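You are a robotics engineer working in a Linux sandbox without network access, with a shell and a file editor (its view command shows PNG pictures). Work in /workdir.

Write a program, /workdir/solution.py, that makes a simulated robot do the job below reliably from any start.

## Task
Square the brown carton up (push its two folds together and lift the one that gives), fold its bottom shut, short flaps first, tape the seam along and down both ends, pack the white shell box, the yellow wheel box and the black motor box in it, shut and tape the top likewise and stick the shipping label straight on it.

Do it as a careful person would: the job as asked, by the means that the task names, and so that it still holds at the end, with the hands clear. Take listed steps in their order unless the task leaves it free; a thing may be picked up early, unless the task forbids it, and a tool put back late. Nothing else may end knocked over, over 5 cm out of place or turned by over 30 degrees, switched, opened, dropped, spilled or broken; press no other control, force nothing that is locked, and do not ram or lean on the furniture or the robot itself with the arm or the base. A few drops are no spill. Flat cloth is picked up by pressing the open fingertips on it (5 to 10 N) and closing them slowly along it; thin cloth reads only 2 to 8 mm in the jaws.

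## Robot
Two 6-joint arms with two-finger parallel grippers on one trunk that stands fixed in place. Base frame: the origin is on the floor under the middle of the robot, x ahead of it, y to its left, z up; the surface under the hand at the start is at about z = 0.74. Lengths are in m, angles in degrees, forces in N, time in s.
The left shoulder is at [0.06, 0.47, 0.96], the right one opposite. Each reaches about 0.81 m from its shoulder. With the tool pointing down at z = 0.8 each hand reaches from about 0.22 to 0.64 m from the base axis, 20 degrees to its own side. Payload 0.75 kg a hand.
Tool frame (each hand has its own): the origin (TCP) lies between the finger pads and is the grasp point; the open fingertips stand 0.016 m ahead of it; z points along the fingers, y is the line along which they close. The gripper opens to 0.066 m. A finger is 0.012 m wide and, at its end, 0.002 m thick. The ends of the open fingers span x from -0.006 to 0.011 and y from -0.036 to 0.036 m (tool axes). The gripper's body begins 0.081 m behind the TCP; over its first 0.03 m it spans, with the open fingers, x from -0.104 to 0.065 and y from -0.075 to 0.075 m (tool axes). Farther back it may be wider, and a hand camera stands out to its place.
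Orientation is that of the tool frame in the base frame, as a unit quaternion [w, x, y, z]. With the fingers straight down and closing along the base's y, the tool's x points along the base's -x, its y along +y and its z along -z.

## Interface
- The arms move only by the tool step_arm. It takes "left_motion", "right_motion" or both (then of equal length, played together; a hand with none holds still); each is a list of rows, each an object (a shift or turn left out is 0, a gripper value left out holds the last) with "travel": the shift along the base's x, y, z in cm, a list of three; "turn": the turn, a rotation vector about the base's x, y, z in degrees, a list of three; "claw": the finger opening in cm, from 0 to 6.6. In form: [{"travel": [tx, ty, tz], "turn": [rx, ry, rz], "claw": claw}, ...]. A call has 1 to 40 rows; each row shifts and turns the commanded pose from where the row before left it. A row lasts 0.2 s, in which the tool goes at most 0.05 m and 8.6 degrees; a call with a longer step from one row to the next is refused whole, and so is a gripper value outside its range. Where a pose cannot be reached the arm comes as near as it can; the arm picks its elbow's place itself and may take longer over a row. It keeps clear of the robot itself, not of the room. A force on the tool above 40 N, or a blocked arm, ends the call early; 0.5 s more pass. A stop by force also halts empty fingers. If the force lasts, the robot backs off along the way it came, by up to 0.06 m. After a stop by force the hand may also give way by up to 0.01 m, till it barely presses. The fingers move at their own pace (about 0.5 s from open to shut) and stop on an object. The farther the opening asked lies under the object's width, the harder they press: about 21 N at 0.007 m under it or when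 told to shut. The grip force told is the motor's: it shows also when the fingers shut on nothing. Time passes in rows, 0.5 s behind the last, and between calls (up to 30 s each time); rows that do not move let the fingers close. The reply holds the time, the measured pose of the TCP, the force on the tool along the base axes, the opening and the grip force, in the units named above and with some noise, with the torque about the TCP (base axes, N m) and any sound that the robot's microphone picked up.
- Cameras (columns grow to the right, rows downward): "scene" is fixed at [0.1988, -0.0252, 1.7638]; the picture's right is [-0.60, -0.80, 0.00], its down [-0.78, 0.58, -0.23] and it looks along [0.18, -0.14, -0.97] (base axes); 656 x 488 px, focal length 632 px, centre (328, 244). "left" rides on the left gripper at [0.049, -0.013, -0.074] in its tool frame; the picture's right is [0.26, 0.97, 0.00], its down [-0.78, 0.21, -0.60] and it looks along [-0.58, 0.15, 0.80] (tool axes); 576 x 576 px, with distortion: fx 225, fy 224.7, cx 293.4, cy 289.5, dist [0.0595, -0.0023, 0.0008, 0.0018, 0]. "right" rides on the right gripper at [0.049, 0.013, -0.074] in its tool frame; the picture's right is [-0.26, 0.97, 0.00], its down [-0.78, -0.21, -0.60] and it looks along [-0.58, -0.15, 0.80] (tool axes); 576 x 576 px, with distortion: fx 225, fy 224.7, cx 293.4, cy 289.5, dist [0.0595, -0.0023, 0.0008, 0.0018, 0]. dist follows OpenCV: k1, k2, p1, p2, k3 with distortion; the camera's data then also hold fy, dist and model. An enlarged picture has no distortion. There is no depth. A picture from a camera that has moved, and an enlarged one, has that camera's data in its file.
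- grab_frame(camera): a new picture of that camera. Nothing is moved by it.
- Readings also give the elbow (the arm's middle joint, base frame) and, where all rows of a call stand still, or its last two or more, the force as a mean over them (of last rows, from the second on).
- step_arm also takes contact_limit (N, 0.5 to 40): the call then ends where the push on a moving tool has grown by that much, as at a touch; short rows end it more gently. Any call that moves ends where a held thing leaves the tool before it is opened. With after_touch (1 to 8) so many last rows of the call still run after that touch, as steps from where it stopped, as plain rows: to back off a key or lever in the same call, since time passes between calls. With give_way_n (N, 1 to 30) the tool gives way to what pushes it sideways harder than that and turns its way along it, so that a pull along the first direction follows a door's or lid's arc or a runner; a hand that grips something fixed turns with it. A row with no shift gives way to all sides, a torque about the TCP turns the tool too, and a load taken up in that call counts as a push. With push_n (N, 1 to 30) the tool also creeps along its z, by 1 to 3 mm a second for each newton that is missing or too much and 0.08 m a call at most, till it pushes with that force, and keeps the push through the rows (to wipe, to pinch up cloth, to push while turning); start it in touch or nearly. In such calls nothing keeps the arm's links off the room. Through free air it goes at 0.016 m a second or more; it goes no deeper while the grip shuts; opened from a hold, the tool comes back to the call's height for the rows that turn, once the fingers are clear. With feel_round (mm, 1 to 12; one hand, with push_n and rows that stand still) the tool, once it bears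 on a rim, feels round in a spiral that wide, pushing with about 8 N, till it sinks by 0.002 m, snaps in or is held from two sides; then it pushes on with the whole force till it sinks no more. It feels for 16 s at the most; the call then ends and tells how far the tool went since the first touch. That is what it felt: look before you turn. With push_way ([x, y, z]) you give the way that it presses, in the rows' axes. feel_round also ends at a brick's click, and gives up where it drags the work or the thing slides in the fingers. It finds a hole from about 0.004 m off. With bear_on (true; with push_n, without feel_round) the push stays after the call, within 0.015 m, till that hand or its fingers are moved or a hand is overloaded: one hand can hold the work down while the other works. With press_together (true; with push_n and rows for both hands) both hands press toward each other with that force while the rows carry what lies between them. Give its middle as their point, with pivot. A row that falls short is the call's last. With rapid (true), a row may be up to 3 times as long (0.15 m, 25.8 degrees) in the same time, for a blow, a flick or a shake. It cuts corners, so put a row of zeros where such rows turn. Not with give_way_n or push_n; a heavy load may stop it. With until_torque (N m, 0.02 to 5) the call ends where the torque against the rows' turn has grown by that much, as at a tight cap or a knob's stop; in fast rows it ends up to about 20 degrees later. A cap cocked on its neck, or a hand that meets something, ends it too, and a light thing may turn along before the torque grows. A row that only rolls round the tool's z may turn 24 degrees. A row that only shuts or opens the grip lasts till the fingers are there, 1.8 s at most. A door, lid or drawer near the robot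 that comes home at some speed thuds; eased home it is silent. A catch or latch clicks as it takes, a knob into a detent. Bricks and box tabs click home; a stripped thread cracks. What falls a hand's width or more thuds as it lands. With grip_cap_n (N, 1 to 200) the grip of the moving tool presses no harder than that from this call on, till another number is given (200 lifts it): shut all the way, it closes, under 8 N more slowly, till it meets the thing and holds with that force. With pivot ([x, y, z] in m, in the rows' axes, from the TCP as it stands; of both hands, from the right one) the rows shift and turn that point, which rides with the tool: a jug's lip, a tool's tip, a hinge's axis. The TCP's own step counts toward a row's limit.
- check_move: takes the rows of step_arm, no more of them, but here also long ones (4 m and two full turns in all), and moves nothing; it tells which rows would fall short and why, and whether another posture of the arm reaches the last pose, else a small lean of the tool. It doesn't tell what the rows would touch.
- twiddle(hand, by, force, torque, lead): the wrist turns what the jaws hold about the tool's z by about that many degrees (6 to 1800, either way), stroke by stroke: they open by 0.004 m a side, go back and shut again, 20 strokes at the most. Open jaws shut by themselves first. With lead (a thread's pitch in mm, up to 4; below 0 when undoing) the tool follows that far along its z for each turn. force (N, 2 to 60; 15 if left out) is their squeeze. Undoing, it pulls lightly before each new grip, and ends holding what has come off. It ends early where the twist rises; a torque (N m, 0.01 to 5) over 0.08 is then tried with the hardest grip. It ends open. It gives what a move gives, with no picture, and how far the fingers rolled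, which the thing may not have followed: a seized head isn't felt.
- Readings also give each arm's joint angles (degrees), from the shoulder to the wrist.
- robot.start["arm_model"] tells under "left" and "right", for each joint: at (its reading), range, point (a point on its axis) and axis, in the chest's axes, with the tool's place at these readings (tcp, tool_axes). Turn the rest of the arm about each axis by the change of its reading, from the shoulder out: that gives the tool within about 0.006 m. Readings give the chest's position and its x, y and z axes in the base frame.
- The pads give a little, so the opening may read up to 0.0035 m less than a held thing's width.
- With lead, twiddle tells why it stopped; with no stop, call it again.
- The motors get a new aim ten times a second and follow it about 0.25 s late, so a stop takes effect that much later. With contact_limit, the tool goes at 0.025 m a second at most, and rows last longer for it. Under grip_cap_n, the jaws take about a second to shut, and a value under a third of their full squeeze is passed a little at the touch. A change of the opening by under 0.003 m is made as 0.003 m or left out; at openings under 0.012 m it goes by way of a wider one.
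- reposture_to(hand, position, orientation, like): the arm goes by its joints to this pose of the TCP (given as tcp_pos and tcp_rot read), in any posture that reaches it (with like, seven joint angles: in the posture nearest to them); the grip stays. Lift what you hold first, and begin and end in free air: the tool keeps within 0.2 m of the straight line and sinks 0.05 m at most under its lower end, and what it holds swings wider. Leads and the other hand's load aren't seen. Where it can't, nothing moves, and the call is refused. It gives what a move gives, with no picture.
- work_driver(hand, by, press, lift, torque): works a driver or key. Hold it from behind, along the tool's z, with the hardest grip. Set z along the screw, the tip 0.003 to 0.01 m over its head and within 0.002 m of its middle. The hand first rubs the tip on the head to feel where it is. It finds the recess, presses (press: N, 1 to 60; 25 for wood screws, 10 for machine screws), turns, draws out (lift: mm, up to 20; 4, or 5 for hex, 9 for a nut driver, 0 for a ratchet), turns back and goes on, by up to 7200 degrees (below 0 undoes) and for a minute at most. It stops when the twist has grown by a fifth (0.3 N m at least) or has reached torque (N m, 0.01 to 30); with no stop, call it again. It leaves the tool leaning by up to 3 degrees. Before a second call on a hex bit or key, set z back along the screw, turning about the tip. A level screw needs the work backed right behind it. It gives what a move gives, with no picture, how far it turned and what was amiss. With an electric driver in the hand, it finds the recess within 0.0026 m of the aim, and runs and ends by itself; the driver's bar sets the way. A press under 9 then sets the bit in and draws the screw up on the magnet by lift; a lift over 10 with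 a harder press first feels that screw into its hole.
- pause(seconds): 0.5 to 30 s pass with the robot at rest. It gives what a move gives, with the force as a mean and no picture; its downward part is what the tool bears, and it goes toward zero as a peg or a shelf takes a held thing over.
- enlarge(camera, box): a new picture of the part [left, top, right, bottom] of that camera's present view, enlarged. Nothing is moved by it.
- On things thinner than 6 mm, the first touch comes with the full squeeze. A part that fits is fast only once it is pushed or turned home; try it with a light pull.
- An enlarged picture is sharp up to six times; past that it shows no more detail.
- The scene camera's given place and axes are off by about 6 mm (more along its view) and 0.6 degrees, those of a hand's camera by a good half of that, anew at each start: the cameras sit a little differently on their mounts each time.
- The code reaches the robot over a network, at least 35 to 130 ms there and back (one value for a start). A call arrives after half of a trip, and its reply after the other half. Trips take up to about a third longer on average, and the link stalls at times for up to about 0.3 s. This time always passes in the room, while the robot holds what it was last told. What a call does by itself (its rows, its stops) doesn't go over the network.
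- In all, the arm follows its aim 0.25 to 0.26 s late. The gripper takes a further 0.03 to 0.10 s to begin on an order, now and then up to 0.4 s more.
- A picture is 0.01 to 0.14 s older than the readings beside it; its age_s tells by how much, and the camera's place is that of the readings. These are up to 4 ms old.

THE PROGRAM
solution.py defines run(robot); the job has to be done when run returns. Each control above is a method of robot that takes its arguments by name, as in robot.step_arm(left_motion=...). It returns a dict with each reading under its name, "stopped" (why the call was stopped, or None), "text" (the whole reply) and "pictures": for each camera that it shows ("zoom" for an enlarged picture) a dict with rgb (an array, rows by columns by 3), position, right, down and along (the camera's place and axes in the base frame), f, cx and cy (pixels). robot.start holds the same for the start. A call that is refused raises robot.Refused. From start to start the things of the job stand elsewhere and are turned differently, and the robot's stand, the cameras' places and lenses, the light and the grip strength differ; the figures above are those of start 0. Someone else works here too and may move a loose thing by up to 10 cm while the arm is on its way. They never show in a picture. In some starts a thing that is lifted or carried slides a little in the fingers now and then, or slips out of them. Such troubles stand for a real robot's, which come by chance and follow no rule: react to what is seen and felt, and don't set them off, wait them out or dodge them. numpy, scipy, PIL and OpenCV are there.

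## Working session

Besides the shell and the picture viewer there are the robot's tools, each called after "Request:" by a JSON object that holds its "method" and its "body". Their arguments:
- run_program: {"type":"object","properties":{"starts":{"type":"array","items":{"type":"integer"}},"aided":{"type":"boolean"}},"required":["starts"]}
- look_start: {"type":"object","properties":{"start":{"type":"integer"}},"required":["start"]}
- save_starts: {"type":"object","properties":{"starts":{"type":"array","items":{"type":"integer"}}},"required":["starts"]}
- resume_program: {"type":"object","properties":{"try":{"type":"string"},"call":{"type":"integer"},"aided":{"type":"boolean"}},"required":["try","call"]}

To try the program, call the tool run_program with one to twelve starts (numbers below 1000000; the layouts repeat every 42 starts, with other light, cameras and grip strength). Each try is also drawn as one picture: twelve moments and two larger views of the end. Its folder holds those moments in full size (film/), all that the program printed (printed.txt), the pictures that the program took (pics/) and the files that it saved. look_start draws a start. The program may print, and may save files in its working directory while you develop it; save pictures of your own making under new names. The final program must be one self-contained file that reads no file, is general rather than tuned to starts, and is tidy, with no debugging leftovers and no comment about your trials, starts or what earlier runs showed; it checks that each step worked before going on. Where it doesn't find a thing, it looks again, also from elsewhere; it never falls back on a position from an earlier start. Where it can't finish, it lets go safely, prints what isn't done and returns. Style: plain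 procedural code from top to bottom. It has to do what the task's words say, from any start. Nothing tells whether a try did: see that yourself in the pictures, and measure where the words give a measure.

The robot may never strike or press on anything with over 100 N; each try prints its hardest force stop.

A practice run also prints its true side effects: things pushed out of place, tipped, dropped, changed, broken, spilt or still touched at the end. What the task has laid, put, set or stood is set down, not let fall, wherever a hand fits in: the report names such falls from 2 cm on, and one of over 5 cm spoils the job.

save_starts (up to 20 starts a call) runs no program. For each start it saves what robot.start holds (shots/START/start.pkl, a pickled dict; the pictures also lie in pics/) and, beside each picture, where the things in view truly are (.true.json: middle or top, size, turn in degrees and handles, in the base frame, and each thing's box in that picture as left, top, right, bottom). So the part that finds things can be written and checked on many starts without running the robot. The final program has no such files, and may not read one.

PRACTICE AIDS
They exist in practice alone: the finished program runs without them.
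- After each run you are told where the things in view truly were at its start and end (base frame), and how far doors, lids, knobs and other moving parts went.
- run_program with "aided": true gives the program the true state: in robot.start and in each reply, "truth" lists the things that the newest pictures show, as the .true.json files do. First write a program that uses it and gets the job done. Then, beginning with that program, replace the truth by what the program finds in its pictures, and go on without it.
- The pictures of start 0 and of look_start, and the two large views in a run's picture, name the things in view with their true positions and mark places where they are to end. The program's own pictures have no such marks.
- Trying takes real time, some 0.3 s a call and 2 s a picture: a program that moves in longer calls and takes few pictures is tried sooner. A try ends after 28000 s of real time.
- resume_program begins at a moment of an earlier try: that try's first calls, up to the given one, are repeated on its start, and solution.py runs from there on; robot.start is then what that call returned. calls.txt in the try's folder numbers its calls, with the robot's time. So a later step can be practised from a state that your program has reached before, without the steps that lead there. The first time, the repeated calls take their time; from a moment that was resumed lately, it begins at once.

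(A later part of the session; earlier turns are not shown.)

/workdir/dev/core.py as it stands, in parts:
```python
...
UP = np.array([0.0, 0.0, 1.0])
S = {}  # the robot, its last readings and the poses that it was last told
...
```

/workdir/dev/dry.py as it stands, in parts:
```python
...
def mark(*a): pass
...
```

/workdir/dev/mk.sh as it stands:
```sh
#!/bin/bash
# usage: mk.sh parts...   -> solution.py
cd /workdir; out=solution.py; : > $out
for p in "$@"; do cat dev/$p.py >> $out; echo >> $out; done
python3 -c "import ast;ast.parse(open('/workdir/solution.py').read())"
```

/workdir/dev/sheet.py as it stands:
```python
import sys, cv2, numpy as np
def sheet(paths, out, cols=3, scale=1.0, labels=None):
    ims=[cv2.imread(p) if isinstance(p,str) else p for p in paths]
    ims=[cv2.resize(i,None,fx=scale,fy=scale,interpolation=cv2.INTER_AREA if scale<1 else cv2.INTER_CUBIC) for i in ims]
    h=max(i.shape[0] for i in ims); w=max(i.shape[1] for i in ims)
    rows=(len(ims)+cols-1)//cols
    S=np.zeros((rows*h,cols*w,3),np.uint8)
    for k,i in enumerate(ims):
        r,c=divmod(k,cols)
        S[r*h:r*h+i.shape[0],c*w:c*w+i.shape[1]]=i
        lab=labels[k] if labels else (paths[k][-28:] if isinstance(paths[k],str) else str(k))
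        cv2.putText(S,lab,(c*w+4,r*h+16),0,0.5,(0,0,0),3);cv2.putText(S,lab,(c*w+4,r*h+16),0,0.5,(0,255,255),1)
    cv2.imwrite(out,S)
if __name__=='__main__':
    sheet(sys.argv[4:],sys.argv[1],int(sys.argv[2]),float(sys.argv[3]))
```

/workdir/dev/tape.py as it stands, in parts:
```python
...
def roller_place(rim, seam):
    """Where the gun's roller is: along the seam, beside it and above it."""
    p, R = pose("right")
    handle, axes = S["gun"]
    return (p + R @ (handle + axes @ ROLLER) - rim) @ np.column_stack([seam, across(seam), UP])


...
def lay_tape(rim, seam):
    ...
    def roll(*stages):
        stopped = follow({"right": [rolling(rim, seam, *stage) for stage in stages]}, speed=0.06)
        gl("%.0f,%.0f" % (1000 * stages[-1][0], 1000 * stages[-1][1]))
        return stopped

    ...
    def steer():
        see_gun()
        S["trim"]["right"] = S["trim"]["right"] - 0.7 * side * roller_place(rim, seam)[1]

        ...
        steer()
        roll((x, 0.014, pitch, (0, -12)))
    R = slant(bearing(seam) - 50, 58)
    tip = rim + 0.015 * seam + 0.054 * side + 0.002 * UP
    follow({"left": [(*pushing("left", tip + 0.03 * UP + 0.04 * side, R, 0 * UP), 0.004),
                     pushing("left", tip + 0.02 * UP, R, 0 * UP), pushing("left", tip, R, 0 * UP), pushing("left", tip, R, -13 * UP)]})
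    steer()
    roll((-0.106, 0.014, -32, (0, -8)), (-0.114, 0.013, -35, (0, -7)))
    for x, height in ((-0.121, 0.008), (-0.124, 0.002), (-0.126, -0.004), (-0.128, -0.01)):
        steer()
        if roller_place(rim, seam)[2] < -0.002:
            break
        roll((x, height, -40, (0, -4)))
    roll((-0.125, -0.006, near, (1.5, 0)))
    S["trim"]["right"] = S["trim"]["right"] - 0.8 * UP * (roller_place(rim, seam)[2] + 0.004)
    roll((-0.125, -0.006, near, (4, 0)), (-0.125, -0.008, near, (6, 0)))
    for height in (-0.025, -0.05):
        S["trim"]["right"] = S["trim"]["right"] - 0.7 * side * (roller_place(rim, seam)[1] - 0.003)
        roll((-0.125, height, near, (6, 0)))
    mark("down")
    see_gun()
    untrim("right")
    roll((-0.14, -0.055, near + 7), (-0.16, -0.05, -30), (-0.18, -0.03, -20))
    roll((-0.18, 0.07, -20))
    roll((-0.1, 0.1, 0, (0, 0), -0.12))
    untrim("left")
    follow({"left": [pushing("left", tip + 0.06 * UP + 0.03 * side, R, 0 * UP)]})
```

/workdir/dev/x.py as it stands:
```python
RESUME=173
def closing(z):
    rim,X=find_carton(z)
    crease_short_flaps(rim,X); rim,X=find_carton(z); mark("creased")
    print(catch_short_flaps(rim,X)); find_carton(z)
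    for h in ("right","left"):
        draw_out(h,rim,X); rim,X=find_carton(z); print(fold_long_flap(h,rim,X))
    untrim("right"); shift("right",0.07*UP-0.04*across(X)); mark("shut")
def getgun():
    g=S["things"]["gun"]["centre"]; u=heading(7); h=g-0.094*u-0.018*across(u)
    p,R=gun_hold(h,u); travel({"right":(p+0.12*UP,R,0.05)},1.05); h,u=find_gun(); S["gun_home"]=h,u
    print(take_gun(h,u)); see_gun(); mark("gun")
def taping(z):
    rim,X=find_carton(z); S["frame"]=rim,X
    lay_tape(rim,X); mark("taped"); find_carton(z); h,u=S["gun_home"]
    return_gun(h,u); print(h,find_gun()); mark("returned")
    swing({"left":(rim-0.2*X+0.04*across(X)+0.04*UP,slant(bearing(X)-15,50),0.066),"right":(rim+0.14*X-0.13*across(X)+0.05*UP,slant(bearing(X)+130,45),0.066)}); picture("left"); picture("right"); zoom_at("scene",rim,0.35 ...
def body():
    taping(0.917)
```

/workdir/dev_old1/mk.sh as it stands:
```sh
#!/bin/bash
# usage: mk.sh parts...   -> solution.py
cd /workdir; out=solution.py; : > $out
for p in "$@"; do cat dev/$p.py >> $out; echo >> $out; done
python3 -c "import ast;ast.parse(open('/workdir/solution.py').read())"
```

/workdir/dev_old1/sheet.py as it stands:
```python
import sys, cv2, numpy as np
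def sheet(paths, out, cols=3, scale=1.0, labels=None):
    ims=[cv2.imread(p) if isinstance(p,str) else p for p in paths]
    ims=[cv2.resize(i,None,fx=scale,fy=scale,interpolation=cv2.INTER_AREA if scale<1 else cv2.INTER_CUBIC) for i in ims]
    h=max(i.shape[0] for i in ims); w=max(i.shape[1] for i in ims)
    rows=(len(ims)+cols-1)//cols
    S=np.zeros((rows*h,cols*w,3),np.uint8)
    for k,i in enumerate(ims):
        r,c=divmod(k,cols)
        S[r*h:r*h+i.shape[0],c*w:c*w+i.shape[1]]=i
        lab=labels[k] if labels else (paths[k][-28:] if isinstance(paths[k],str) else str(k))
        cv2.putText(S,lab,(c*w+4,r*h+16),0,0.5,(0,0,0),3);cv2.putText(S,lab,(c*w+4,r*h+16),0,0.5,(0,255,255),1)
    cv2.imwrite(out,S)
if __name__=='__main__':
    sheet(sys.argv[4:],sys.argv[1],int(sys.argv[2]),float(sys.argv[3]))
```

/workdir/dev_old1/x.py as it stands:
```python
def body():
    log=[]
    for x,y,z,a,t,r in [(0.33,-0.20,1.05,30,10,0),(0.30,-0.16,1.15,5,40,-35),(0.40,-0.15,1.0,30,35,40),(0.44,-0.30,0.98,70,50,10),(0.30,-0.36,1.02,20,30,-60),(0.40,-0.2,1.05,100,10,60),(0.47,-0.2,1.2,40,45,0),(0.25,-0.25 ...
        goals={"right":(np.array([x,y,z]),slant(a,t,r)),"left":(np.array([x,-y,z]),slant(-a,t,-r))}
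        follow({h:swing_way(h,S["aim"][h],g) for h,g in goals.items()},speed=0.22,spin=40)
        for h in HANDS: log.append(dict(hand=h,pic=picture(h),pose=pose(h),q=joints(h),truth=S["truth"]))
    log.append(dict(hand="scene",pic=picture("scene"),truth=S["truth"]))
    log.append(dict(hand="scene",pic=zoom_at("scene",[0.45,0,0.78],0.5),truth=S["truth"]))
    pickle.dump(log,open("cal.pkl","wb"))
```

Request:
{"method": "resume_program", "body": {"try": "074_start2", "call": 173, "aided": true}}

```text
start 2: the program ran to its end; ended at 418 s after 63 calls; force stops 0; side effects: sold shell is still touched; sold wheels is still touched; sold motor is still touched; picture: runs/076_start2/film.png
truly, at the start (base frame, m): brown carton middle [0.361, -0.221, 0.742], turned -95.0 degrees; white shell box middle [0.459, -0.053, 0.774], turned -176.0 degrees; brown carton inside top [0.317, -0.217, 0.818], turned -95.0 degrees; yellow wheel box middle [0.319, -0.005, 0.755], turned -122.0 degrees; black motor box middle [0.43, 0.104, 0.758], turned 174.0 degrees; shipping label middle [0.535, 0.117, 0.815], turned -91.0 degrees; brown carton back top flap middle [0.435, -0.379, 0.751], turned to 0.0 degrees (shut 90.0, open 0.0); brown carton back wall middle [0.347, -0.37, 0.751], turned to 178.0 degrees (shut 90.0, open 0.0); brown carton back bottom flap middle [0.259, -0.362, 0.751], turned to 0.0 degrees (shut 90.0, open 0.0); brown carton front top flap middle [0.45, -0.23, 0.742], turned to 0.0 degrees (shut 90.0, open 0.0); brown carton left top flap middle [0.449, -0.194, 0.748], turned to 0.0 degrees (shut 90.0, open 0.0); red tape gun middle [0.439, -0.599, 0.769], turned 7.0 degrees; brown carton left wall middle [0.365, -0.186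, 0.748], turned to 2.0 degrees (shut 90.0, open 0.0); brown carton left bottom flap middle [0.28, -0.178, 0.748], turned to 0.0 degrees (shut 90.0, open 0.0); label feeder middle [0.573, 0.116, 0.777], turned -91.0 degrees; brown carton front bottom flap middle [0.273, -0.213, 0.742], turned to 0.0 degrees (shut 90.0, open 0.0)
truly, at the end (base frame, m): brown carton middle [0.415, -0.073, 0.866], turned 140.0 degrees; white shell box middle [0.064, 0.262, 0.867], turned 1.0 degrees; brown carton inside top [0.366, -0.131, 0.911], turned 140.0 degrees; yellow wheel box middle [0.106, 0.173, 0.848], turned 1.0 degrees; black motor box middle [-0.03, 0.162, 0.851], turned -3.0 degrees; shipping label middle [0.535, 0.117, 0.815], turned -91.0 degrees; brown carton right wall middle [0.281, -0.06, 0.866], turned to 90.7 degrees (shut 90.0, open 0.0); brown carton right bottom flap middle [0.311, -0.084, 0.913], turned to 90.0 degrees (shut 90.0, open 0.0); brown carton left bottom flap middle [0.422, -0.18, 0.913], turned to 90.0 degrees (shut 90.0, open 0.0); brown carton left wall middle [0.452, -0.204, 0.866], turned to 90.7 degrees (shut 90.0, open 0.0); brown carton back bottom flap middle [0.342, -0.162, 0.917], turned to 90.1 degrees (shut 90.0, open 0.0); brown carton back wall middle [0.317, -0.191, 0.866], turned to 89.3 degrees (shut 90.0, open 0.0); brown carton right top flap middle [0.281, -0.059, 0.782], turned to 0.0 degrees (shut 90.0, open 0.0); brown carton front bottom flap middle [0.391, -0.102, 0.917], turned to 90.3 degrees (shut 90.0, open 0.0); brown carton left top flap middle [0.452, -0.204, 0.782], turned to -0.0 degrees (shut 90.0, open 0.0); brown carton back top flap middle [0.318, -0.191, 0.778], turned to 0.6 degrees (shut 90.0, open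 0.0)
truly, parts that move: brown carton back top flap turns from 90 (shut) to 0 (open) degrees: 0 at the start, 0 to 2.2 on the way, 0.6 at the end; brown carton back wall turns from 90 (shut) to 0 (open) degrees: 178 at the start, 89.3 to 178 on the way, 89.3 at the end; brown carton back bottom flap turns from 90 (shut) to 0 (open) degrees: 0 at the start, 0 to 90.3 on the way, 90.1 at the end; brown carton front top flap turns from 90 (shut) to 0 (open) degrees: 0 at the start, 0 to 1.6 on the way, 1.6 at the end; brown carton left top flap turns from 90 (shut) to 0 (open) degrees: 0 at the start, 0 to 0 on the way, -0 at the end; brown carton left wall turns from 90 (shut) to 0 (open) degrees: 2 at the start, 2 to 90.7 on the way, 90.7 at the end; brown carton left bottom flap turns from 90 (shut) to 0 (open) degrees: 0 at the start, 0 to 90 on the way, 90 at the end; brown carton front bottom flap turns from 90 (shut) to 0 (open) degrees: 0 at the start, 0 to 90.3 on the way, 90.3 at the end
ase 1.0
  !! call 182 heard: rip
123,8    roll [123  -3   2] est [117  -1  12] pry -3.7 piv 45.5 F [ 6  1 -7] ease 1.0
123,15   roll [115   1  11] est [108   1  22] pry -4.1 piv 45.8 F [ 2  1 -8] ease 1.0
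108,20   roll [105   1  15] est [97  2 25] pry -4.0 piv 45.5 F [ 8  8 -2] ease 1.0
98,20    roll [99  0 16] est [91  1 20] pry -3.1 piv 45.9 F [ 6  8 -2] ease 1.0
92,17    roll [94 -1 15] est [89  0 14] pry -2.0 piv 46.2 F [5 8 0] ease 1.0
88,14    roll [91 -5 13] est [90 -4 11] pry -1.0 piv 46.0 F [3 6 4] ease 1.0
  !! call 188 heard: rip
84,14    roll [84 -9 13] est [86 -7  9] pry -0.3 piv 46.0 F [2 6 9] ease 1.0
65,14    roll [72 -4 13] est [71 -1 13] pry -0.5 piv 46.1 F [ 2 -5  6] ease 1.0
  !! call 192 heard: rip
45,14    roll [50 -1 13] est [50  1 12] pry -0.6 piv 45.9 F [2 6 9] ease 1.0
  !! call 195 heard: rip
10,14    roll [14  0 13] est [14 -1 12] pry -0.4 piv 46.9 F [1 4 7] ease 1.0
  !! call 197 heard: rip
-30,14   roll [-24   2  13] est [-24   2  13] pry -0.5 piv 46.2 F [ 2 -4  6] ease 1.0
  !! call 199 heard: rip
-70,14   roll [-67   1  13] est [-65   1  13] pry -0.0 piv 46.3 F [ 3 -5  5] ease 1.0
  !! call 201 heard: rip
-97,14   roll [-93  -2  13] est [-98  -1  10] pry -1.6 piv 46.5 F [ 5 -5  3] ease 1.0
  !! call 202 heard: rip
-114,13  roll [-129   -6    0] est [-125   -2    1] pry 0.1 piv 46.2 F [ 5 -6 -6] ease 1.0
-121,8   roll [-129    2    3] est [-128    4    3] pry -0.0 piv 46.3 F [ 5 -6 -7] ease 1.0
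-124,2   roll [-130    2   -4] est [-131    3   -4] pry -0.1 piv 46.0 F [ 0  0 -1] ease 1.0
-125,-6  roll [-125    2    0] est [-123    3    1] pry 1.5 piv 46.7 F [ 7 -6 -5] ease 1.0
-125,-8  roll [-120    3    6] est [-117    3    7] pry 1.4 piv 46.7 F [-7  2  2] ease 1.0
-125,-25 roll [-119    2    5] est [-118    7    4] pry 0.5 piv 45.4 F [-10   1   8] ease 1.0
-125,-50 roll [-118    2    7] est [-124   10  -10] pry -4.7 piv 44.0 F [-16   1  12] ease 1.0
## MARK down call 213 t=371.3
-180,-30 roll [-196  -12  -38] est [-179    1  -32] pry 0.5 piv 40.2 F [-6  5 -4] ease 1.0
  !! call 216 heard: snap
-180,70  roll [-198  -11   69] est [-179    0   74] pry 0.9 piv 40.5 F [ 6 -7 -9] ease 1.0
-100,100 roll [-117 -129   98] est [-100 -118  100] pry 0.6 piv 40.2 F [-2  5  0] ease 1.0
## MARK taped call 218 t=382.4
   carton 0.361 -0.132 z=0.915 brg -40.5 b=90 f=90 l=90 r=90 th [90.7, 90.7] spread 0.0040
[ 0.343 -0.628  0.769] (array([ 0.344, -0.63 ,  0.769]), array([0.993, 0.122, 0.   ]))
## MARK returned call 230 t=407.6
## END call 236
```

```bash
cd /workdir && cat dev/v.sh; bash dev/v.sh 076_start2 3 0.8 -3 -2 -1
```

```text
#!/bin/bash
# v.sh RUN cols scale  sel...   sel: -N = Nth picture from the end of pics/, fNN = film frame
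cd /workdir; d=$(ls -d runs/$1_*); cols=$2; sc=$3; shift 3; fs=()
for s in "$@"; do
 if [[ $s == f* ]]; then fs+=($(ls $d/film/${s:1}_*.png)); elif [[ $s == -* ]]; then fs+=($(ls $d/pics/*.png | sort -V | tail -n ${s:1} | head -1)); else fs+=($(ls $d/pics/$s*.png)); fi
done
python3 dev/sheet.py dev/out/a.png $cols $sc "${fs[@]}"ls: cannot access 'runs/076_start2_*': No such file or directory
ls: cannot access '/pics/*.png': No such file or directory
ls: cannot access '/pics/*.png': No such file or directory
ls: cannot access '/pics/*.png': No such file or directory
Traceback (most recent call last):
  File "/workdir/dev/sheet.py", line 15, in <module>
    sheet(sys.argv[4:],sys.argv[1],int(sys.argv[2]),float(sys.argv[3]))
    ~~~~~^^^^^^^^^^^^^^^^^^^^^^^^^^^^^^^^^^^^^^^^^^^^^^^^^^^^^^^^^^^^^^
  File "/workdir/dev/sheet.py", line 5, in sheet
    h=max(i.shape[0] for i in ims); w=max(i.shape[1] for i in ims)
ValueError: max() iterable argument is empty
```

View /workdir/dev/out/a.png

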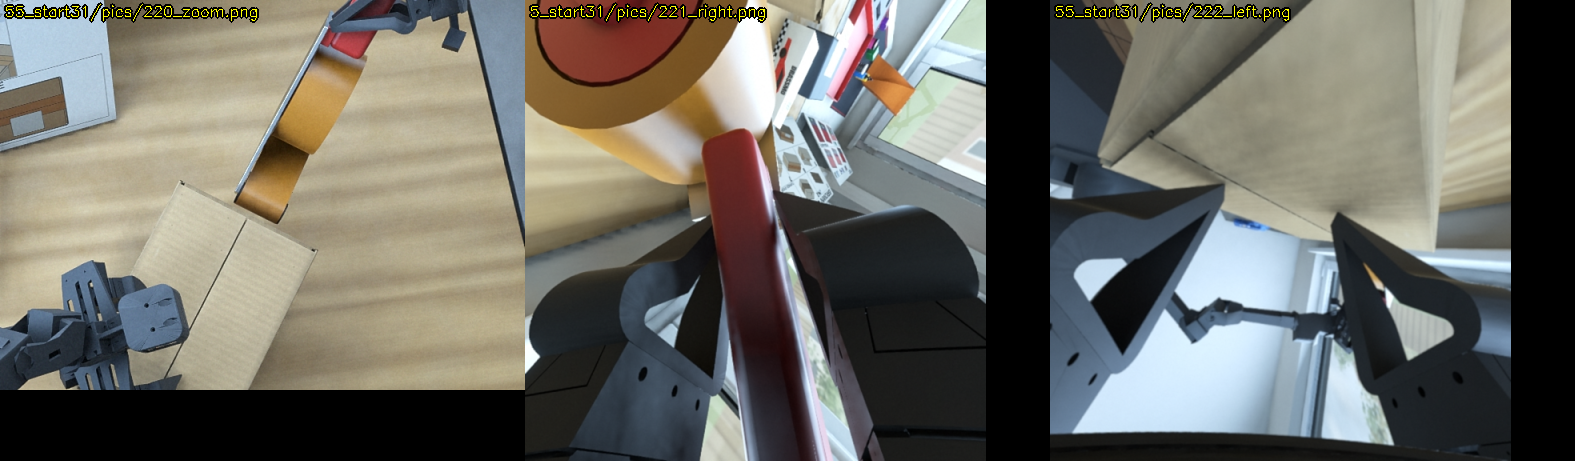

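```bash
cd /workdir && bash dev/v.sh 076 3 0.8 -3 -2 -1
```

```text
(no output)
```

View /workdir/dev/out/a.png

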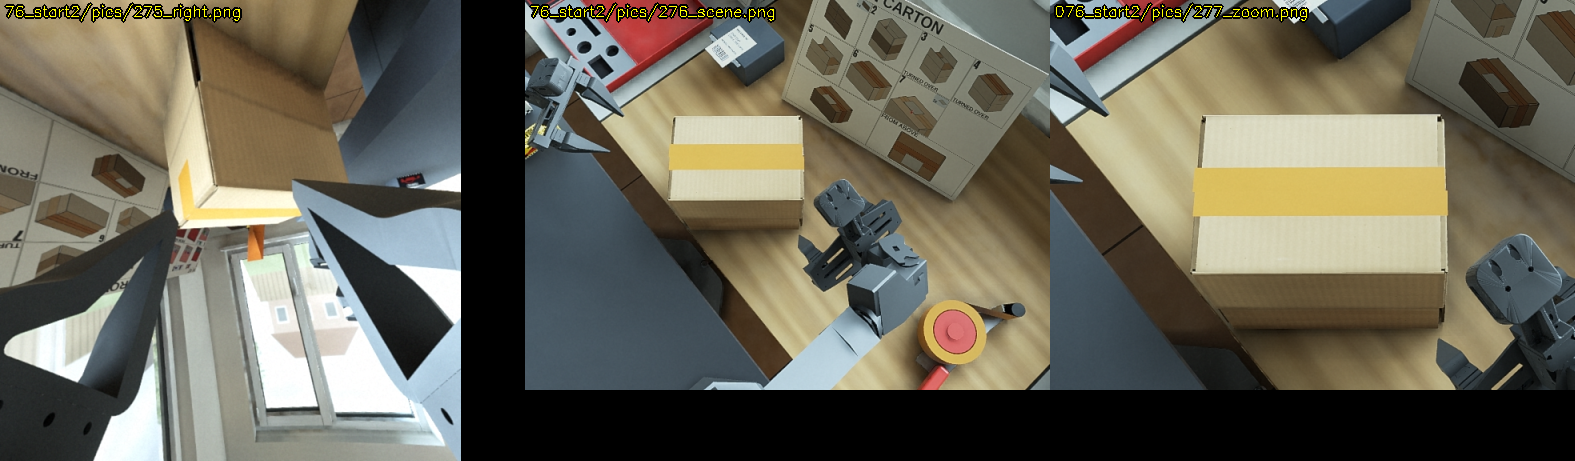

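```bash
cd /workdir && python3 - <<'E'
s=open('dev/tape.py').read()
old=s[s.index("    for x, height in ((-0.121, 0.008)"):s.index("    mark(\"down\")")]
new='''    for x, height in ((-0.121, 0.008), (-0.125, 0.001), (-0.127, -0.006), (-0.129, -0.012)):
        steer()
        if roller_place(rim, seam)[2] < -0.003:
            break
        roll((x, height, -40, (0, -4)))
    for stage in ((-0.127, -0.011, near), (-0.125, -0.011, near, (2, 0))):
        roll(stage)
        for _ in range(2):
            _, aside, height = roller_place(rim, seam)
            if abs(height + 0.011) > 0.003:
                S["trim"]["right"] = S["trim"]["right"] - 0.8 * UP * (height + 0.011) - 0.7 * side * aside
                roll(stage)
    roll((-0.125, -0.012, near, (4, 0)), (-0.125, -0.014, near, (6, 0)))
    for height in (-0.03, -0.052):
        S["trim"]["right"] = S["trim"]["right"] - 0.7 * side * (roller_place(rim, seam)[1] - 0.003)
        roll((-0.125, height, near, (6, 0)))
'''
s=s.replace(old,new)
open('dev/tape.py','w').write(s)
E
bash dev/mk.sh core kin plan close cal boxes flat tape dbg gundbg stubs x
```

```text
(no output)
```

Request:
{"method": "resume_program", "body": {"try": "074_start2", "call": 173, "aided": true}}

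```text
start 2: the program ran to its end; ended at 421 s after 66 calls; force stops 0; side effects: sold shell is still touched; sold wheels is still touched; sold motor is still touched; picture: runs/077_start2/film.png
truly, at the start (base frame, m): brown carton middle [0.361, -0.221, 0.742], turned -95.0 degrees; white shell box middle [0.459, -0.053, 0.774], turned -176.0 degrees; brown carton inside top [0.317, -0.217, 0.818], turned -95.0 degrees; yellow wheel box middle [0.319, -0.005, 0.755], turned -122.0 degrees; black motor box middle [0.43, 0.104, 0.758], turned 174.0 degrees; shipping label middle [0.535, 0.117, 0.815], turned -91.0 degrees; brown carton back top flap middle [0.435, -0.379, 0.751], turned to 0.0 degrees (shut 90.0, open 0.0); brown carton back wall middle [0.347, -0.37, 0.751], turned to 178.0 degrees (shut 90.0, open 0.0); brown carton back bottom flap middle [0.259, -0.362, 0.751], turned to 0.0 degrees (shut 90.0, open 0.0); brown carton front top flap middle [0.45, -0.23, 0.742], turned to 0.0 degrees (shut 90.0, open 0.0); brown carton left top flap middle [0.449, -0.194, 0.748], turned to 0.0 degrees (shut 90.0, open 0.0); red tape gun middle [0.439, -0.599, 0.769], turned 7.0 degrees; brown carton left wall middle [0.365, -0.186, 0.748], turned to 2.0 degrees (shut 90.0, open 0.0); brown carton left bottom flap middle [0.28, -0.178, 0.748], turned to 0.0 degrees (shut 90.0, open 0.0); label feeder middle [0.573, 0.116, 0.777], turned -91.0 degrees; brown carton front bottom flap middle [0.273, -0.213, 0.742], turned to 0.0 degrees (shut 90.0, open 0.0)
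truly, at the end (base frame, m): brown carton middle [0.415, -0.073, 0.866], turned 140.0 degrees; white shell box middle [0.064, 0.262, 0.867], turned 1.0 degrees; brown carton inside top [0.365, -0.131, 0.911], turned 140.0 degrees; yellow wheel box middle [0.106, 0.173, 0.848], turned 1.0 degrees; black motor box middle [-0.03, 0.162, 0.851], turned -3.0 degrees; shipping label middle [0.535, 0.117, 0.815], turned -91.0 degrees; brown carton right wall middle [0.281, -0.06, 0.866], turned to 90.7 degrees (shut 90.0, open 0.0); brown carton right bottom flap middle [0.31, -0.084, 0.913], turned to 90.0 degrees (shut 90.0, open 0.0); brown carton left bottom flap middle [0.422, -0.18, 0.913], turned to 90.0 degrees (shut 90.0, open 0.0); brown carton left wall middle [0.451, -0.205, 0.866], turned to 90.7 degrees (shut 90.0, open 0.0); brown carton back bottom flap middle [0.342, -0.162, 0.917], turned to 90.1 degrees (shut 90.0, open 0.0); brown carton back wall middle [0.317, -0.191, 0.866], turned to 89.3 degrees (shut 90.0, open 0.0); brown carton right top flap middle [0.281, -0.06, 0.782], turned to 0.0 degrees (shut 90.0, open 0.0); brown carton front bottom flap middle [0.39, -0.102, 0.917], turned to 90.3 degrees (shut 90.0, open 0.0); brown carton left top flap middle [0.451, -0.205, 0.782], turned to -0.0 degrees (shut 90.0, open 0.0); brown carton back top flap middle [0.317, -0.191, 0.778], turned to 1.0 degrees (shut 90.0, open 0.0)
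truly, parts that move: brown carton back top flap turns from 90 (shut) to 0 (open) degrees: 0 at the start, 0 to 2.2 on the way, 1 at the end; brown carton back wall turns from 90 (shut) to 0 (open) degrees: 178 at the start, 89.3 to 178 on the way, 89.3 at the end; brown carton back bottom flap turns from 90 (shut) to 0 (open) degrees: 0 at the start, 0 to 90.3 on the way, 90.1 at the end; brown carton front top flap turns from 90 (shut) to 0 (open) degrees: 0 at the start, 0 to 1.2 on the way, 1.1 at the end; brown carton left top flap turns from 90 (shut) to 0 (open) degrees: 0 at the start, 0 to 0 on the way, -0 at the end; brown carton left wall turns from 90 (shut) to 0 (open) degrees: 2 at the start, 2 to 90.7 on the way, 90.7 at the end; brown carton left bottom flap turns from 90 (shut) to 0 (open) degrees: 0 at the start, 0 to 90 on the way, 90 at the end; brown carton front bottom flap turns from 90 (shut) to 0 (open) degrees: 0 at the start, 0 to 90.3 on the way, 90.3 at the end
0
108,20   roll [105   0  16] est [97  1 24] pry -3.7 piv 45.8 F [ 8  8 -3] ease 1.0
98,20    roll [98  0 16] est [90  0 20] pry -3.1 piv 46.0 F [ 5  6 -3] ease 1.0
92,17    roll [93  0 16] est [89 -1 14] pry -1.7 piv 46.5 F [5 8 0] ease 1.0
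88,14    roll [92 -4 14] est [90 -3 10] pry -1.0 piv 46.3 F [3 6 4] ease 1.0
  !! call 188 heard: rip
84,14    roll [87 -9 13] est [87 -7  8] pry -0.9 piv 45.8 F [2 5 9] ease 1.0
65,14    roll [72 -4 13] est [72 -2 13] pry -0.6 piv 46.4 F [ 2 -5  5] ease 1.0
  !! call 192 heard: rip
45,14    roll [52 -1 13] est [51  0 12] pry -1.0 piv 45.8 F [ 2  6 10] ease 1.0
  !! call 195 heard: rip
10,14    roll [15 -2 13] est [15 -1 12] pry -0.8 piv 46.2 F [2 4 7] ease 1.0
  !! call 197 heard: rip
-30,14   roll [-25   2  13] est [-24   3  13] pry -1.0 piv 46.4 F [ 2 -5  6] ease 1.0
  !! call 199 heard: rip
-70,14   roll [-61   2  13] est [-64   1  13] pry -0.8 piv 46.8 F [ 4 -5  4] ease 1.0
  !! call 201 heard: rip
-97,14   roll [-92  -1  13] est [-98  -1  11] pry -1.9 piv 46.6 F [ 5 -5  3] ease 1.0
  !! call 204 heard: rip
-114,13  roll [-130   -2    1] est [-125   -1    2] pry -0.0 piv 46.4 F [ 5 -7 -8] ease 1.0
-121,8   roll [-127    3    4] est [-128    4    3] pry -0.2 piv 46.1 F [ 6 -6 -6] ease 1.0
-125,1   roll [-133    5   -5] est [-131    3   -4] pry 0.3 piv 46.7 F [-1  0 -1] ease 1.0
-127,-11 roll [-129    0   -4] est [-128    1   -6] pry 0.5 piv 46.5 F [ 7 -6 -5] ease 1.0
-127,-11 roll [-128   -2   -7] est [-127    1   -9] pry 0.1 piv 46.1 F [ 0  1 -2] ease 1.0
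-125,-11 roll [-127   -1  -12] est [-124    1  -10] pry 1.7 piv 46.4 F [-9  5 -4] ease 1.0
-125,-14 roll [-128   -5  -17] est [-119    0   -8] pry 4.2 piv 45.1 F [-5  0 -3] ease 1.0
  !! call 214 heard: rip
-125,-30 roll [-127   -3  -29] est [-117    3  -21] pry 4.4 piv 44.7 F [-6  0 -1] ease 1.0
-125,-52 roll [-126   -4  -53] est [-117    3  -45] pry 4.2 piv 44.8 F [-3  0 -2] ease 1.0
## MARK down call 215 t=373.1
-180,-30 roll [-181   -3  -39] est [-177   -1  -35] pry 4.8 piv 43.9 F [-2  0 -7] ease 1.0
  !! call 218 heard: snap
-180,70  roll [-182   -2   71] est [-178   -1   74] pry 4.8 piv 43.9 F [ 5 -6 -9] ease 1.0
-100,100 roll [-103 -119   95] est [-100 -119  100] pry 4.7 piv 43.7 F [-2  6  0] ease 1.0
## MARK taped call 220 t=384.3
   carton 0.361 -0.132 z=0.915 brg -40.5 b=90 f=90 l=90 r=90 th [90.7, 90.7] spread 0.0040
[ 0.343 -0.628  0.769] (array([ 0.348, -0.62 ,  0.769]), array([0.995, 0.105, 0.   ]))
## MARK returned call 232 t=409.4
## END call 239
```

```bash
cd /workdir
cat dev/flat.py dev/boxes.py dev/dry.py
```

```text
TIP = np.array([0.0, 0.0, 0.016])
NOTCH = 0.02  # the opening in which the right fold is caught
SPOT, SEAM = np.array([0.368, -0.145, TABLE]), -45  # the place and bearing at which both hands get at the carton best


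def tip_of(hand, aside=0.0):
    p, R = pose(hand)
    return p + R @ (TIP + [0, aside, 0])


def pushing(hand, tip, R, push, aside=0.0):
    """The pose to aim at, so that a fingertip stands at a point and exerts a force there."""
    point = TIP + [0, aside, 0]
    return exerting(hand, tip - R @ point, R, (np.asarray(push, float), point))


def drag_flat(middle, along, goal, press=7):
    R = slant(45, 12)
    start, end = [level(point - 0.02 * along, TABLE + 0.012) for point in (middle, goal)]
    travel({"right": (start + 0.02 * UP - R @ TIP, R, 0.0)})
    follow({"right": [pushing("right", start, R, -press * UP),
                      pushing("right", end, R, -press * UP + 0.4 * press * unit(end - start))]}, speed=0.08)
    go("right", *pushing("right", end + 0.03 * UP, R, [0, 0, 0]))


def square_up(fold, along, angle):
    """Pushes the two folds together and lifts the right one over, so far that the carton springs back square."""
    back = across(along)
    fold = level(fold - 0.01 * back, TABLE + 0.002)
    hinge, radius = fold + 0.219 * along, 0.149
    camera = {"left": max((back, -back), key=lambda side: ease("left", fold, leaning(-along, 38, side))),
              "right": max((-back, back), key=lambda side: ease("right", hinge, leaning(along, 38, side)))}
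    outer = np.sign(leaning(along, 38, camera["right"])[:, 1] @ along) * NOTCH / 2

    def stop(out, push, tilt=38, up=0.0):
        return pushing("left", fold - out * along + up * UP, leaning(-along, tilt, camera["left"]), push)

    def catch(tip, push, tilt=38):
        return pushing("right", tip, leaning(along, tilt, camera["right"]), push, outer)

    def arc(angle, inward, downward, tilt=38, out=0.0):
        return catch(hinge + (radius + out) * (cos(angle) * along + sin(angle) * UP), -inward * along - downward * UP, tilt)

    def squeeze(stages):
        return follow({"left": [stop(0.003, inward * along - 6 * UP, np.interp(angle, [30, 75], [38, 45]))
                                for angle, inward, *_ in stages], "right": [arc(*stage) for stage in stages]}, speed=0.08)

    beside = hinge + 0.168 * along
    travel({"left": (*stop(0.015, 0 * UP, up=0.02), 0.0), "right": (*catch(beside + 0.02 * UP, 0 * UP), NOTCH)})
    follow({"left": [stop(0.015, -7 * UP)], "right": [catch(beside, -7 * UP)]}, speed=0.06)
    fold[2], hinge[2] = tip_of("left")[2], tip_of("right", outer)[2] + 0.001
    untrim(*HANDS)
    follow({"left": [stop(0.005, -4 * UP)], "right": [arc(angle, 0, 0, out=0.016)]})
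    settle("right", tolerance=0.0007, tries=3)
    stages = [(2, 3, 0), (3, 8, 0), (5, 14, 0), (8, 20, 0), (13, 20, 1), (20, 14, 2), (30, 9, 3), (45, 6, 4), (60, 5, 5)]
    if squeeze([(angle, 3, 0)] + [stage for stage in stages if stage[0] > angle] + [(max(angle, 78), 5, 8)]):
        return
    for _ in range(3):
        sunk = radius - math.hypot(*(tip_of("right", outer) - hinge) @ np.array([along, UP]).T)
        radius -= sunk
        if sunk < 0.004:
            break
        squeeze([(max(angle, 78), 5, 8)])
    if squeeze([(91, 4, 16, 34)]):
        return
    follow({"left": [stop(0.03, 0 * UP, up=0.01), stop(0.16, 0 * UP, up=0.08)]})
    follow({"right": [arc(100, 3, 16, 30), arc(112, 2, 13, 26), arc(124, 1, 10, 22), arc(136, 0, 8, 18)]}, speed=0.08)
    pause(15)
    follow({"right": [arc(angle, 0, 0, 20) for angle in (125, 110, 95, 85)] + [arc(85, 0, 0, 20, 0.04)]}, speed=0.1)


def stand_up(fold, along, angle):
    """Takes the lying carton by its upper bottom flap and stands it on its head; tells whether it held on."""
    back = across(along)
    edge = level(fold, TABLE + 0.005) + 0.112 * along + 0.15 * (cos(angle) * along + sin(angle) * UP) - 0.1265 * back

    def pitched(pitch, forward=back):
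        return tool_axes(forward * cos(pitch) - UP * sin(pitch), -forward * sin(pitch) - UP * cos(pitch))

    travel({"right": (edge - 0.04 * back + 0.03 * UP, pitched(30), 0.06)})
    reach("right", edge - 0.03 * back + 0.004 * UP, pitched(22))
    pinch = edge + 0.016 * back - 0.002 * UP
    go("right", pinch, speed=0.08)
    if grip("right", 0.0) < 0.0012:
        grip("right", 0.05)
        shift("right", 0.03 * UP - 0.05 * back)
        return False
    inward = -across(heading(SEAM))
    end, over = level(SPOT + WIDTH * inward, TABLE + 0.237), np.array([0.4, SPOT[1], 1.06])
    untrim("right")
    way = [(pinch + (over - pinch) * [share ** 2, share ** 2, share], pitched(22 + 64 * share)) for share in (0.25, 0.5, 0.75, 1)]
    follow({"right": way + [(level(end, 1.06), pitched(88, inward)), (end + 0.02 * UP, pitched(91, inward))]}, speed=0.12)
    settle("right")
    go("right", end - 0.003 * UP, speed=0.05)
    held = opening("right") > 0.0012
    grip("right", 0.03)
    shift("right", 0.06 * UP)
    return held


BOX_SIZES = {"white": np.array([0.16, 0.05, 0.068]), "yellow": np.array([0.112, 0.032, 0.03]),
             "black": np.array([0.058, 0.042, 0.036])}
PARKING = {"white": (0.08, 0.26), "yellow": (0.11, 0.17), "black": (-0.01, 0.16)}
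RELAY = (0.08, 0.04)  # where both arms reach
GENTLE = 7  # the white box is crushed by a full grip


def holds(box):
    """Ways to take a box by its sides: the tool's place and axes in the box's own axes, and what each costs."""
    depth = 0.022 if box["size"][2] > 0.05 else 0.016
    for tilt in (0, 12, -12, 24, -24, 36, -36):
        for roll in (0, 180):
            R = slant(0, tilt, roll)
            yield (box["size"][2] / 2 - depth) * UP - 0.016 * R[:, 2], R, abs(tilt) / 100


def held_at(box, hold):
    turn = rot(UP, box["yaw"])
    return box["centre"] + turn @ hold[0], turn @ hold[1]


def plan_move(name, goals, hands=HANDS, obstacles=()):
    """The hand and hold that suit best for taking a box to one of these goals."""
    box, best = S["things"][name], None
    around = others(name)
    for hand in hands:
        for hold in holds(box):
            p, R = held_at(box, hold)
            first = min(ease(hand, p, R), ease(hand, p + 0.1 * UP, R), room((p, R, 0.066), around) / 0.012)
            for goal in goals if first > 0 else []:
                q, Q = held_at(goal, hold)
                second = min(ease(hand, q, Q), ease(hand, q + 0.1 * UP, Q),
                             room((q, Q, box["size"][1] + 0.008), around + list(obstacles)) / 0.006)
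                worth = min(first, second) - hold[2] - goal.get("cost", 0) - 0.2 * (hand == "right")
                if second > 0 and (best is None or worth > best[0]):
                    best = worth, hand, hold, goal
    return best and best[1:]


def take_box(name, goals, **options):
    """Grips and lifts a box; tells the hand, the hold and the goal, or None."""
    for _ in range(4):
        plan = plan_move(name, goals, **options)
        if plan is None:
            return None
        hand, hold, goal = plan
        box = S["things"][name]
        p, R = held_at(box, hold)
        travel({hand: (p + 0.075 * UP, R, 0.066)})
        seen = find_box(name, hand)
        if seen is None:
            return None
        if np.linalg.norm(seen["centre"] - box["centre"]) > 0.015 or abs(sin(seen["yaw"] - box["yaw"])) > 0.15:
            continue
        p, R = held_at(seen, hold)
        follow({hand: [(p + 0.045 * UP, R), (p, R)]}, speed=0.1)
        if abs(miss(hand)[2]) < 0.007:
            settle(hand)
            if abs(grip(hand, 0.0, grip_cap_n=GENTLE) - box["size"][1]) < 0.005:
                shift(hand, 0.03 * UP, speed=0.08)
                return plan
        grip(hand, 0.066)
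        shift(hand, 0.08 * UP)
    return None


def put_box(name, hand, hold, goal, height):
    """Carries the box in the hand to its goal and sets it down; tells whether it was still there."""
    p, R = held_at(goal, hold)
    width = goal["size"][1]
    travel({hand: (p + 0.025 * UP, R)}, height)
    there = opening(hand) > width - 0.008
    if there:
        go(hand, p - 0.003 * UP, speed=0.06)
        S["things"][name] = goal
    grip(hand, min(width + 0.012, 0.066), grip_cap_n=200)
    shift(hand, 0.06 * UP, speed=0.1)
    return there


def park_box(name):
    """Sets a box aside on the robot's platform."""
    size = BOX_SIZES[name]

    def goals(spot):
        centre = np.array([*spot, PLATFORM["centre"][2] + (PLATFORM["size"][2] + size[2]) / 2])
        return [{"centre": centre, "yaw": yaw, "size": size} for yaw in (0, 180)]

    if plan_move(name, goals(PARKING[name]), ["left"]) is None:
        rest("left")
        plan = take_box(name, goals(RELAY), hands=["right"])
        if not (plan and put_box(name, *plan, 1.0)):
            return False
        rest("right")
    plan = take_box(name, goals(PARKING[name]), hands=["left"])
    return plan and put_box(name, *plan, 1.0)
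import sys,types,pickle,json
import numpy as np
src="".join(open('/workdir/dev/%s.py'%p).read() for p in "core kin plan close cal boxes flat tape".split())
exec(src)
np.set_printoptions(precision=3,suppress=True,linewidth=200)
REC=[]; TAG=[""]
def rec(h,place):
    S["aim"][h]=place[:2]; REC.append((TAG[0],h,np.array(place[0]),place[1]))
def follow(ways,**k):
    for h,w in ways.items():
        for place in w: rec(h,place)
def swing(goals,*a,**k):
    for h,g in goals.items(): rec(h,g)
travel=swing; lead=follow
def settle(*a,**k): pass
def flipped(h): return False
def pose(h): return S["aim"][h]
def mark(*a): pass
def gl(*a): pass
def see_gun(): pass
def grip(*a,**k): return 0.02
def reset():
    REC.clear(); S["aim"]=dict(REST); S["trim"]={h:np.zeros(3) for h in HANDS}
    S["gun"]=(np.array([-0.017,-0.002,-0.039]),np.array([[cos(46),0,sin(46)],[0,-1,0],[sin(46),0,-cos(46)]]))
def margin(h,p,R):
    q=solve_arm(h,p,R)
    span=np.linalg.norm(p-HAND_LENGTH*R[:,2]-SHOULDER[h])
    if q is None: return (0.6-span)*1000,"span"
    m=np.minimum(q-RANGES[:,0],RANGES[:,1]-q)
    return min(((0.6-span)*1000,"span"),(m.min()*2,"j%d"%(m.argmin()+1)),((q[4]-10)*2,"bend"))
def closing(rim,X):
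    TAG[0]="crease"; crease_short_flaps(rim,X); TAG[0]="catch"; catch_short_flaps(rim,X)
    for h in ("right","left"):
        TAG[0]="out"; draw_out(h,rim,X); TAG[0]="long"; fold_long_flap(h,rim,X)
    TAG[0]="tape"; lay_tape(rim,X)
def report():
    W={}
    for i,(t,h,p,R) in enumerate(REC):
        m=margin(h,p,R); k=t+h[0]
        if t=="tape" and h=="right": k+="F" if (p-rim)@X>0 else "N"
        if k not in W or m[0]<W[k][0]: W[k]=(*m,i)
    return W
if __name__=="__main__":
  for z in (0.917,0.841):
    for x,y,b in [(0.37,-0.13,-42),(0.368,-0.148,-46),(0.39,-0.13,-42),(0.35,-0.13,-42),(0.37,-0.105,-42),(0.37,-0.155,-42),(0.37,-0.13,-48),(0.37,-0.13,-36),(0.396,-0.082,-38)]:
        reset(); rim=np.array([x,y,z]); X=heading(b); closing(rim,X)
        print(z,x,y,b," ".join("%s %.0f%s"%(k,v[0],"" if v[1]=="span" else v[1]) for k,v in report().items() if v[0]<50))
```

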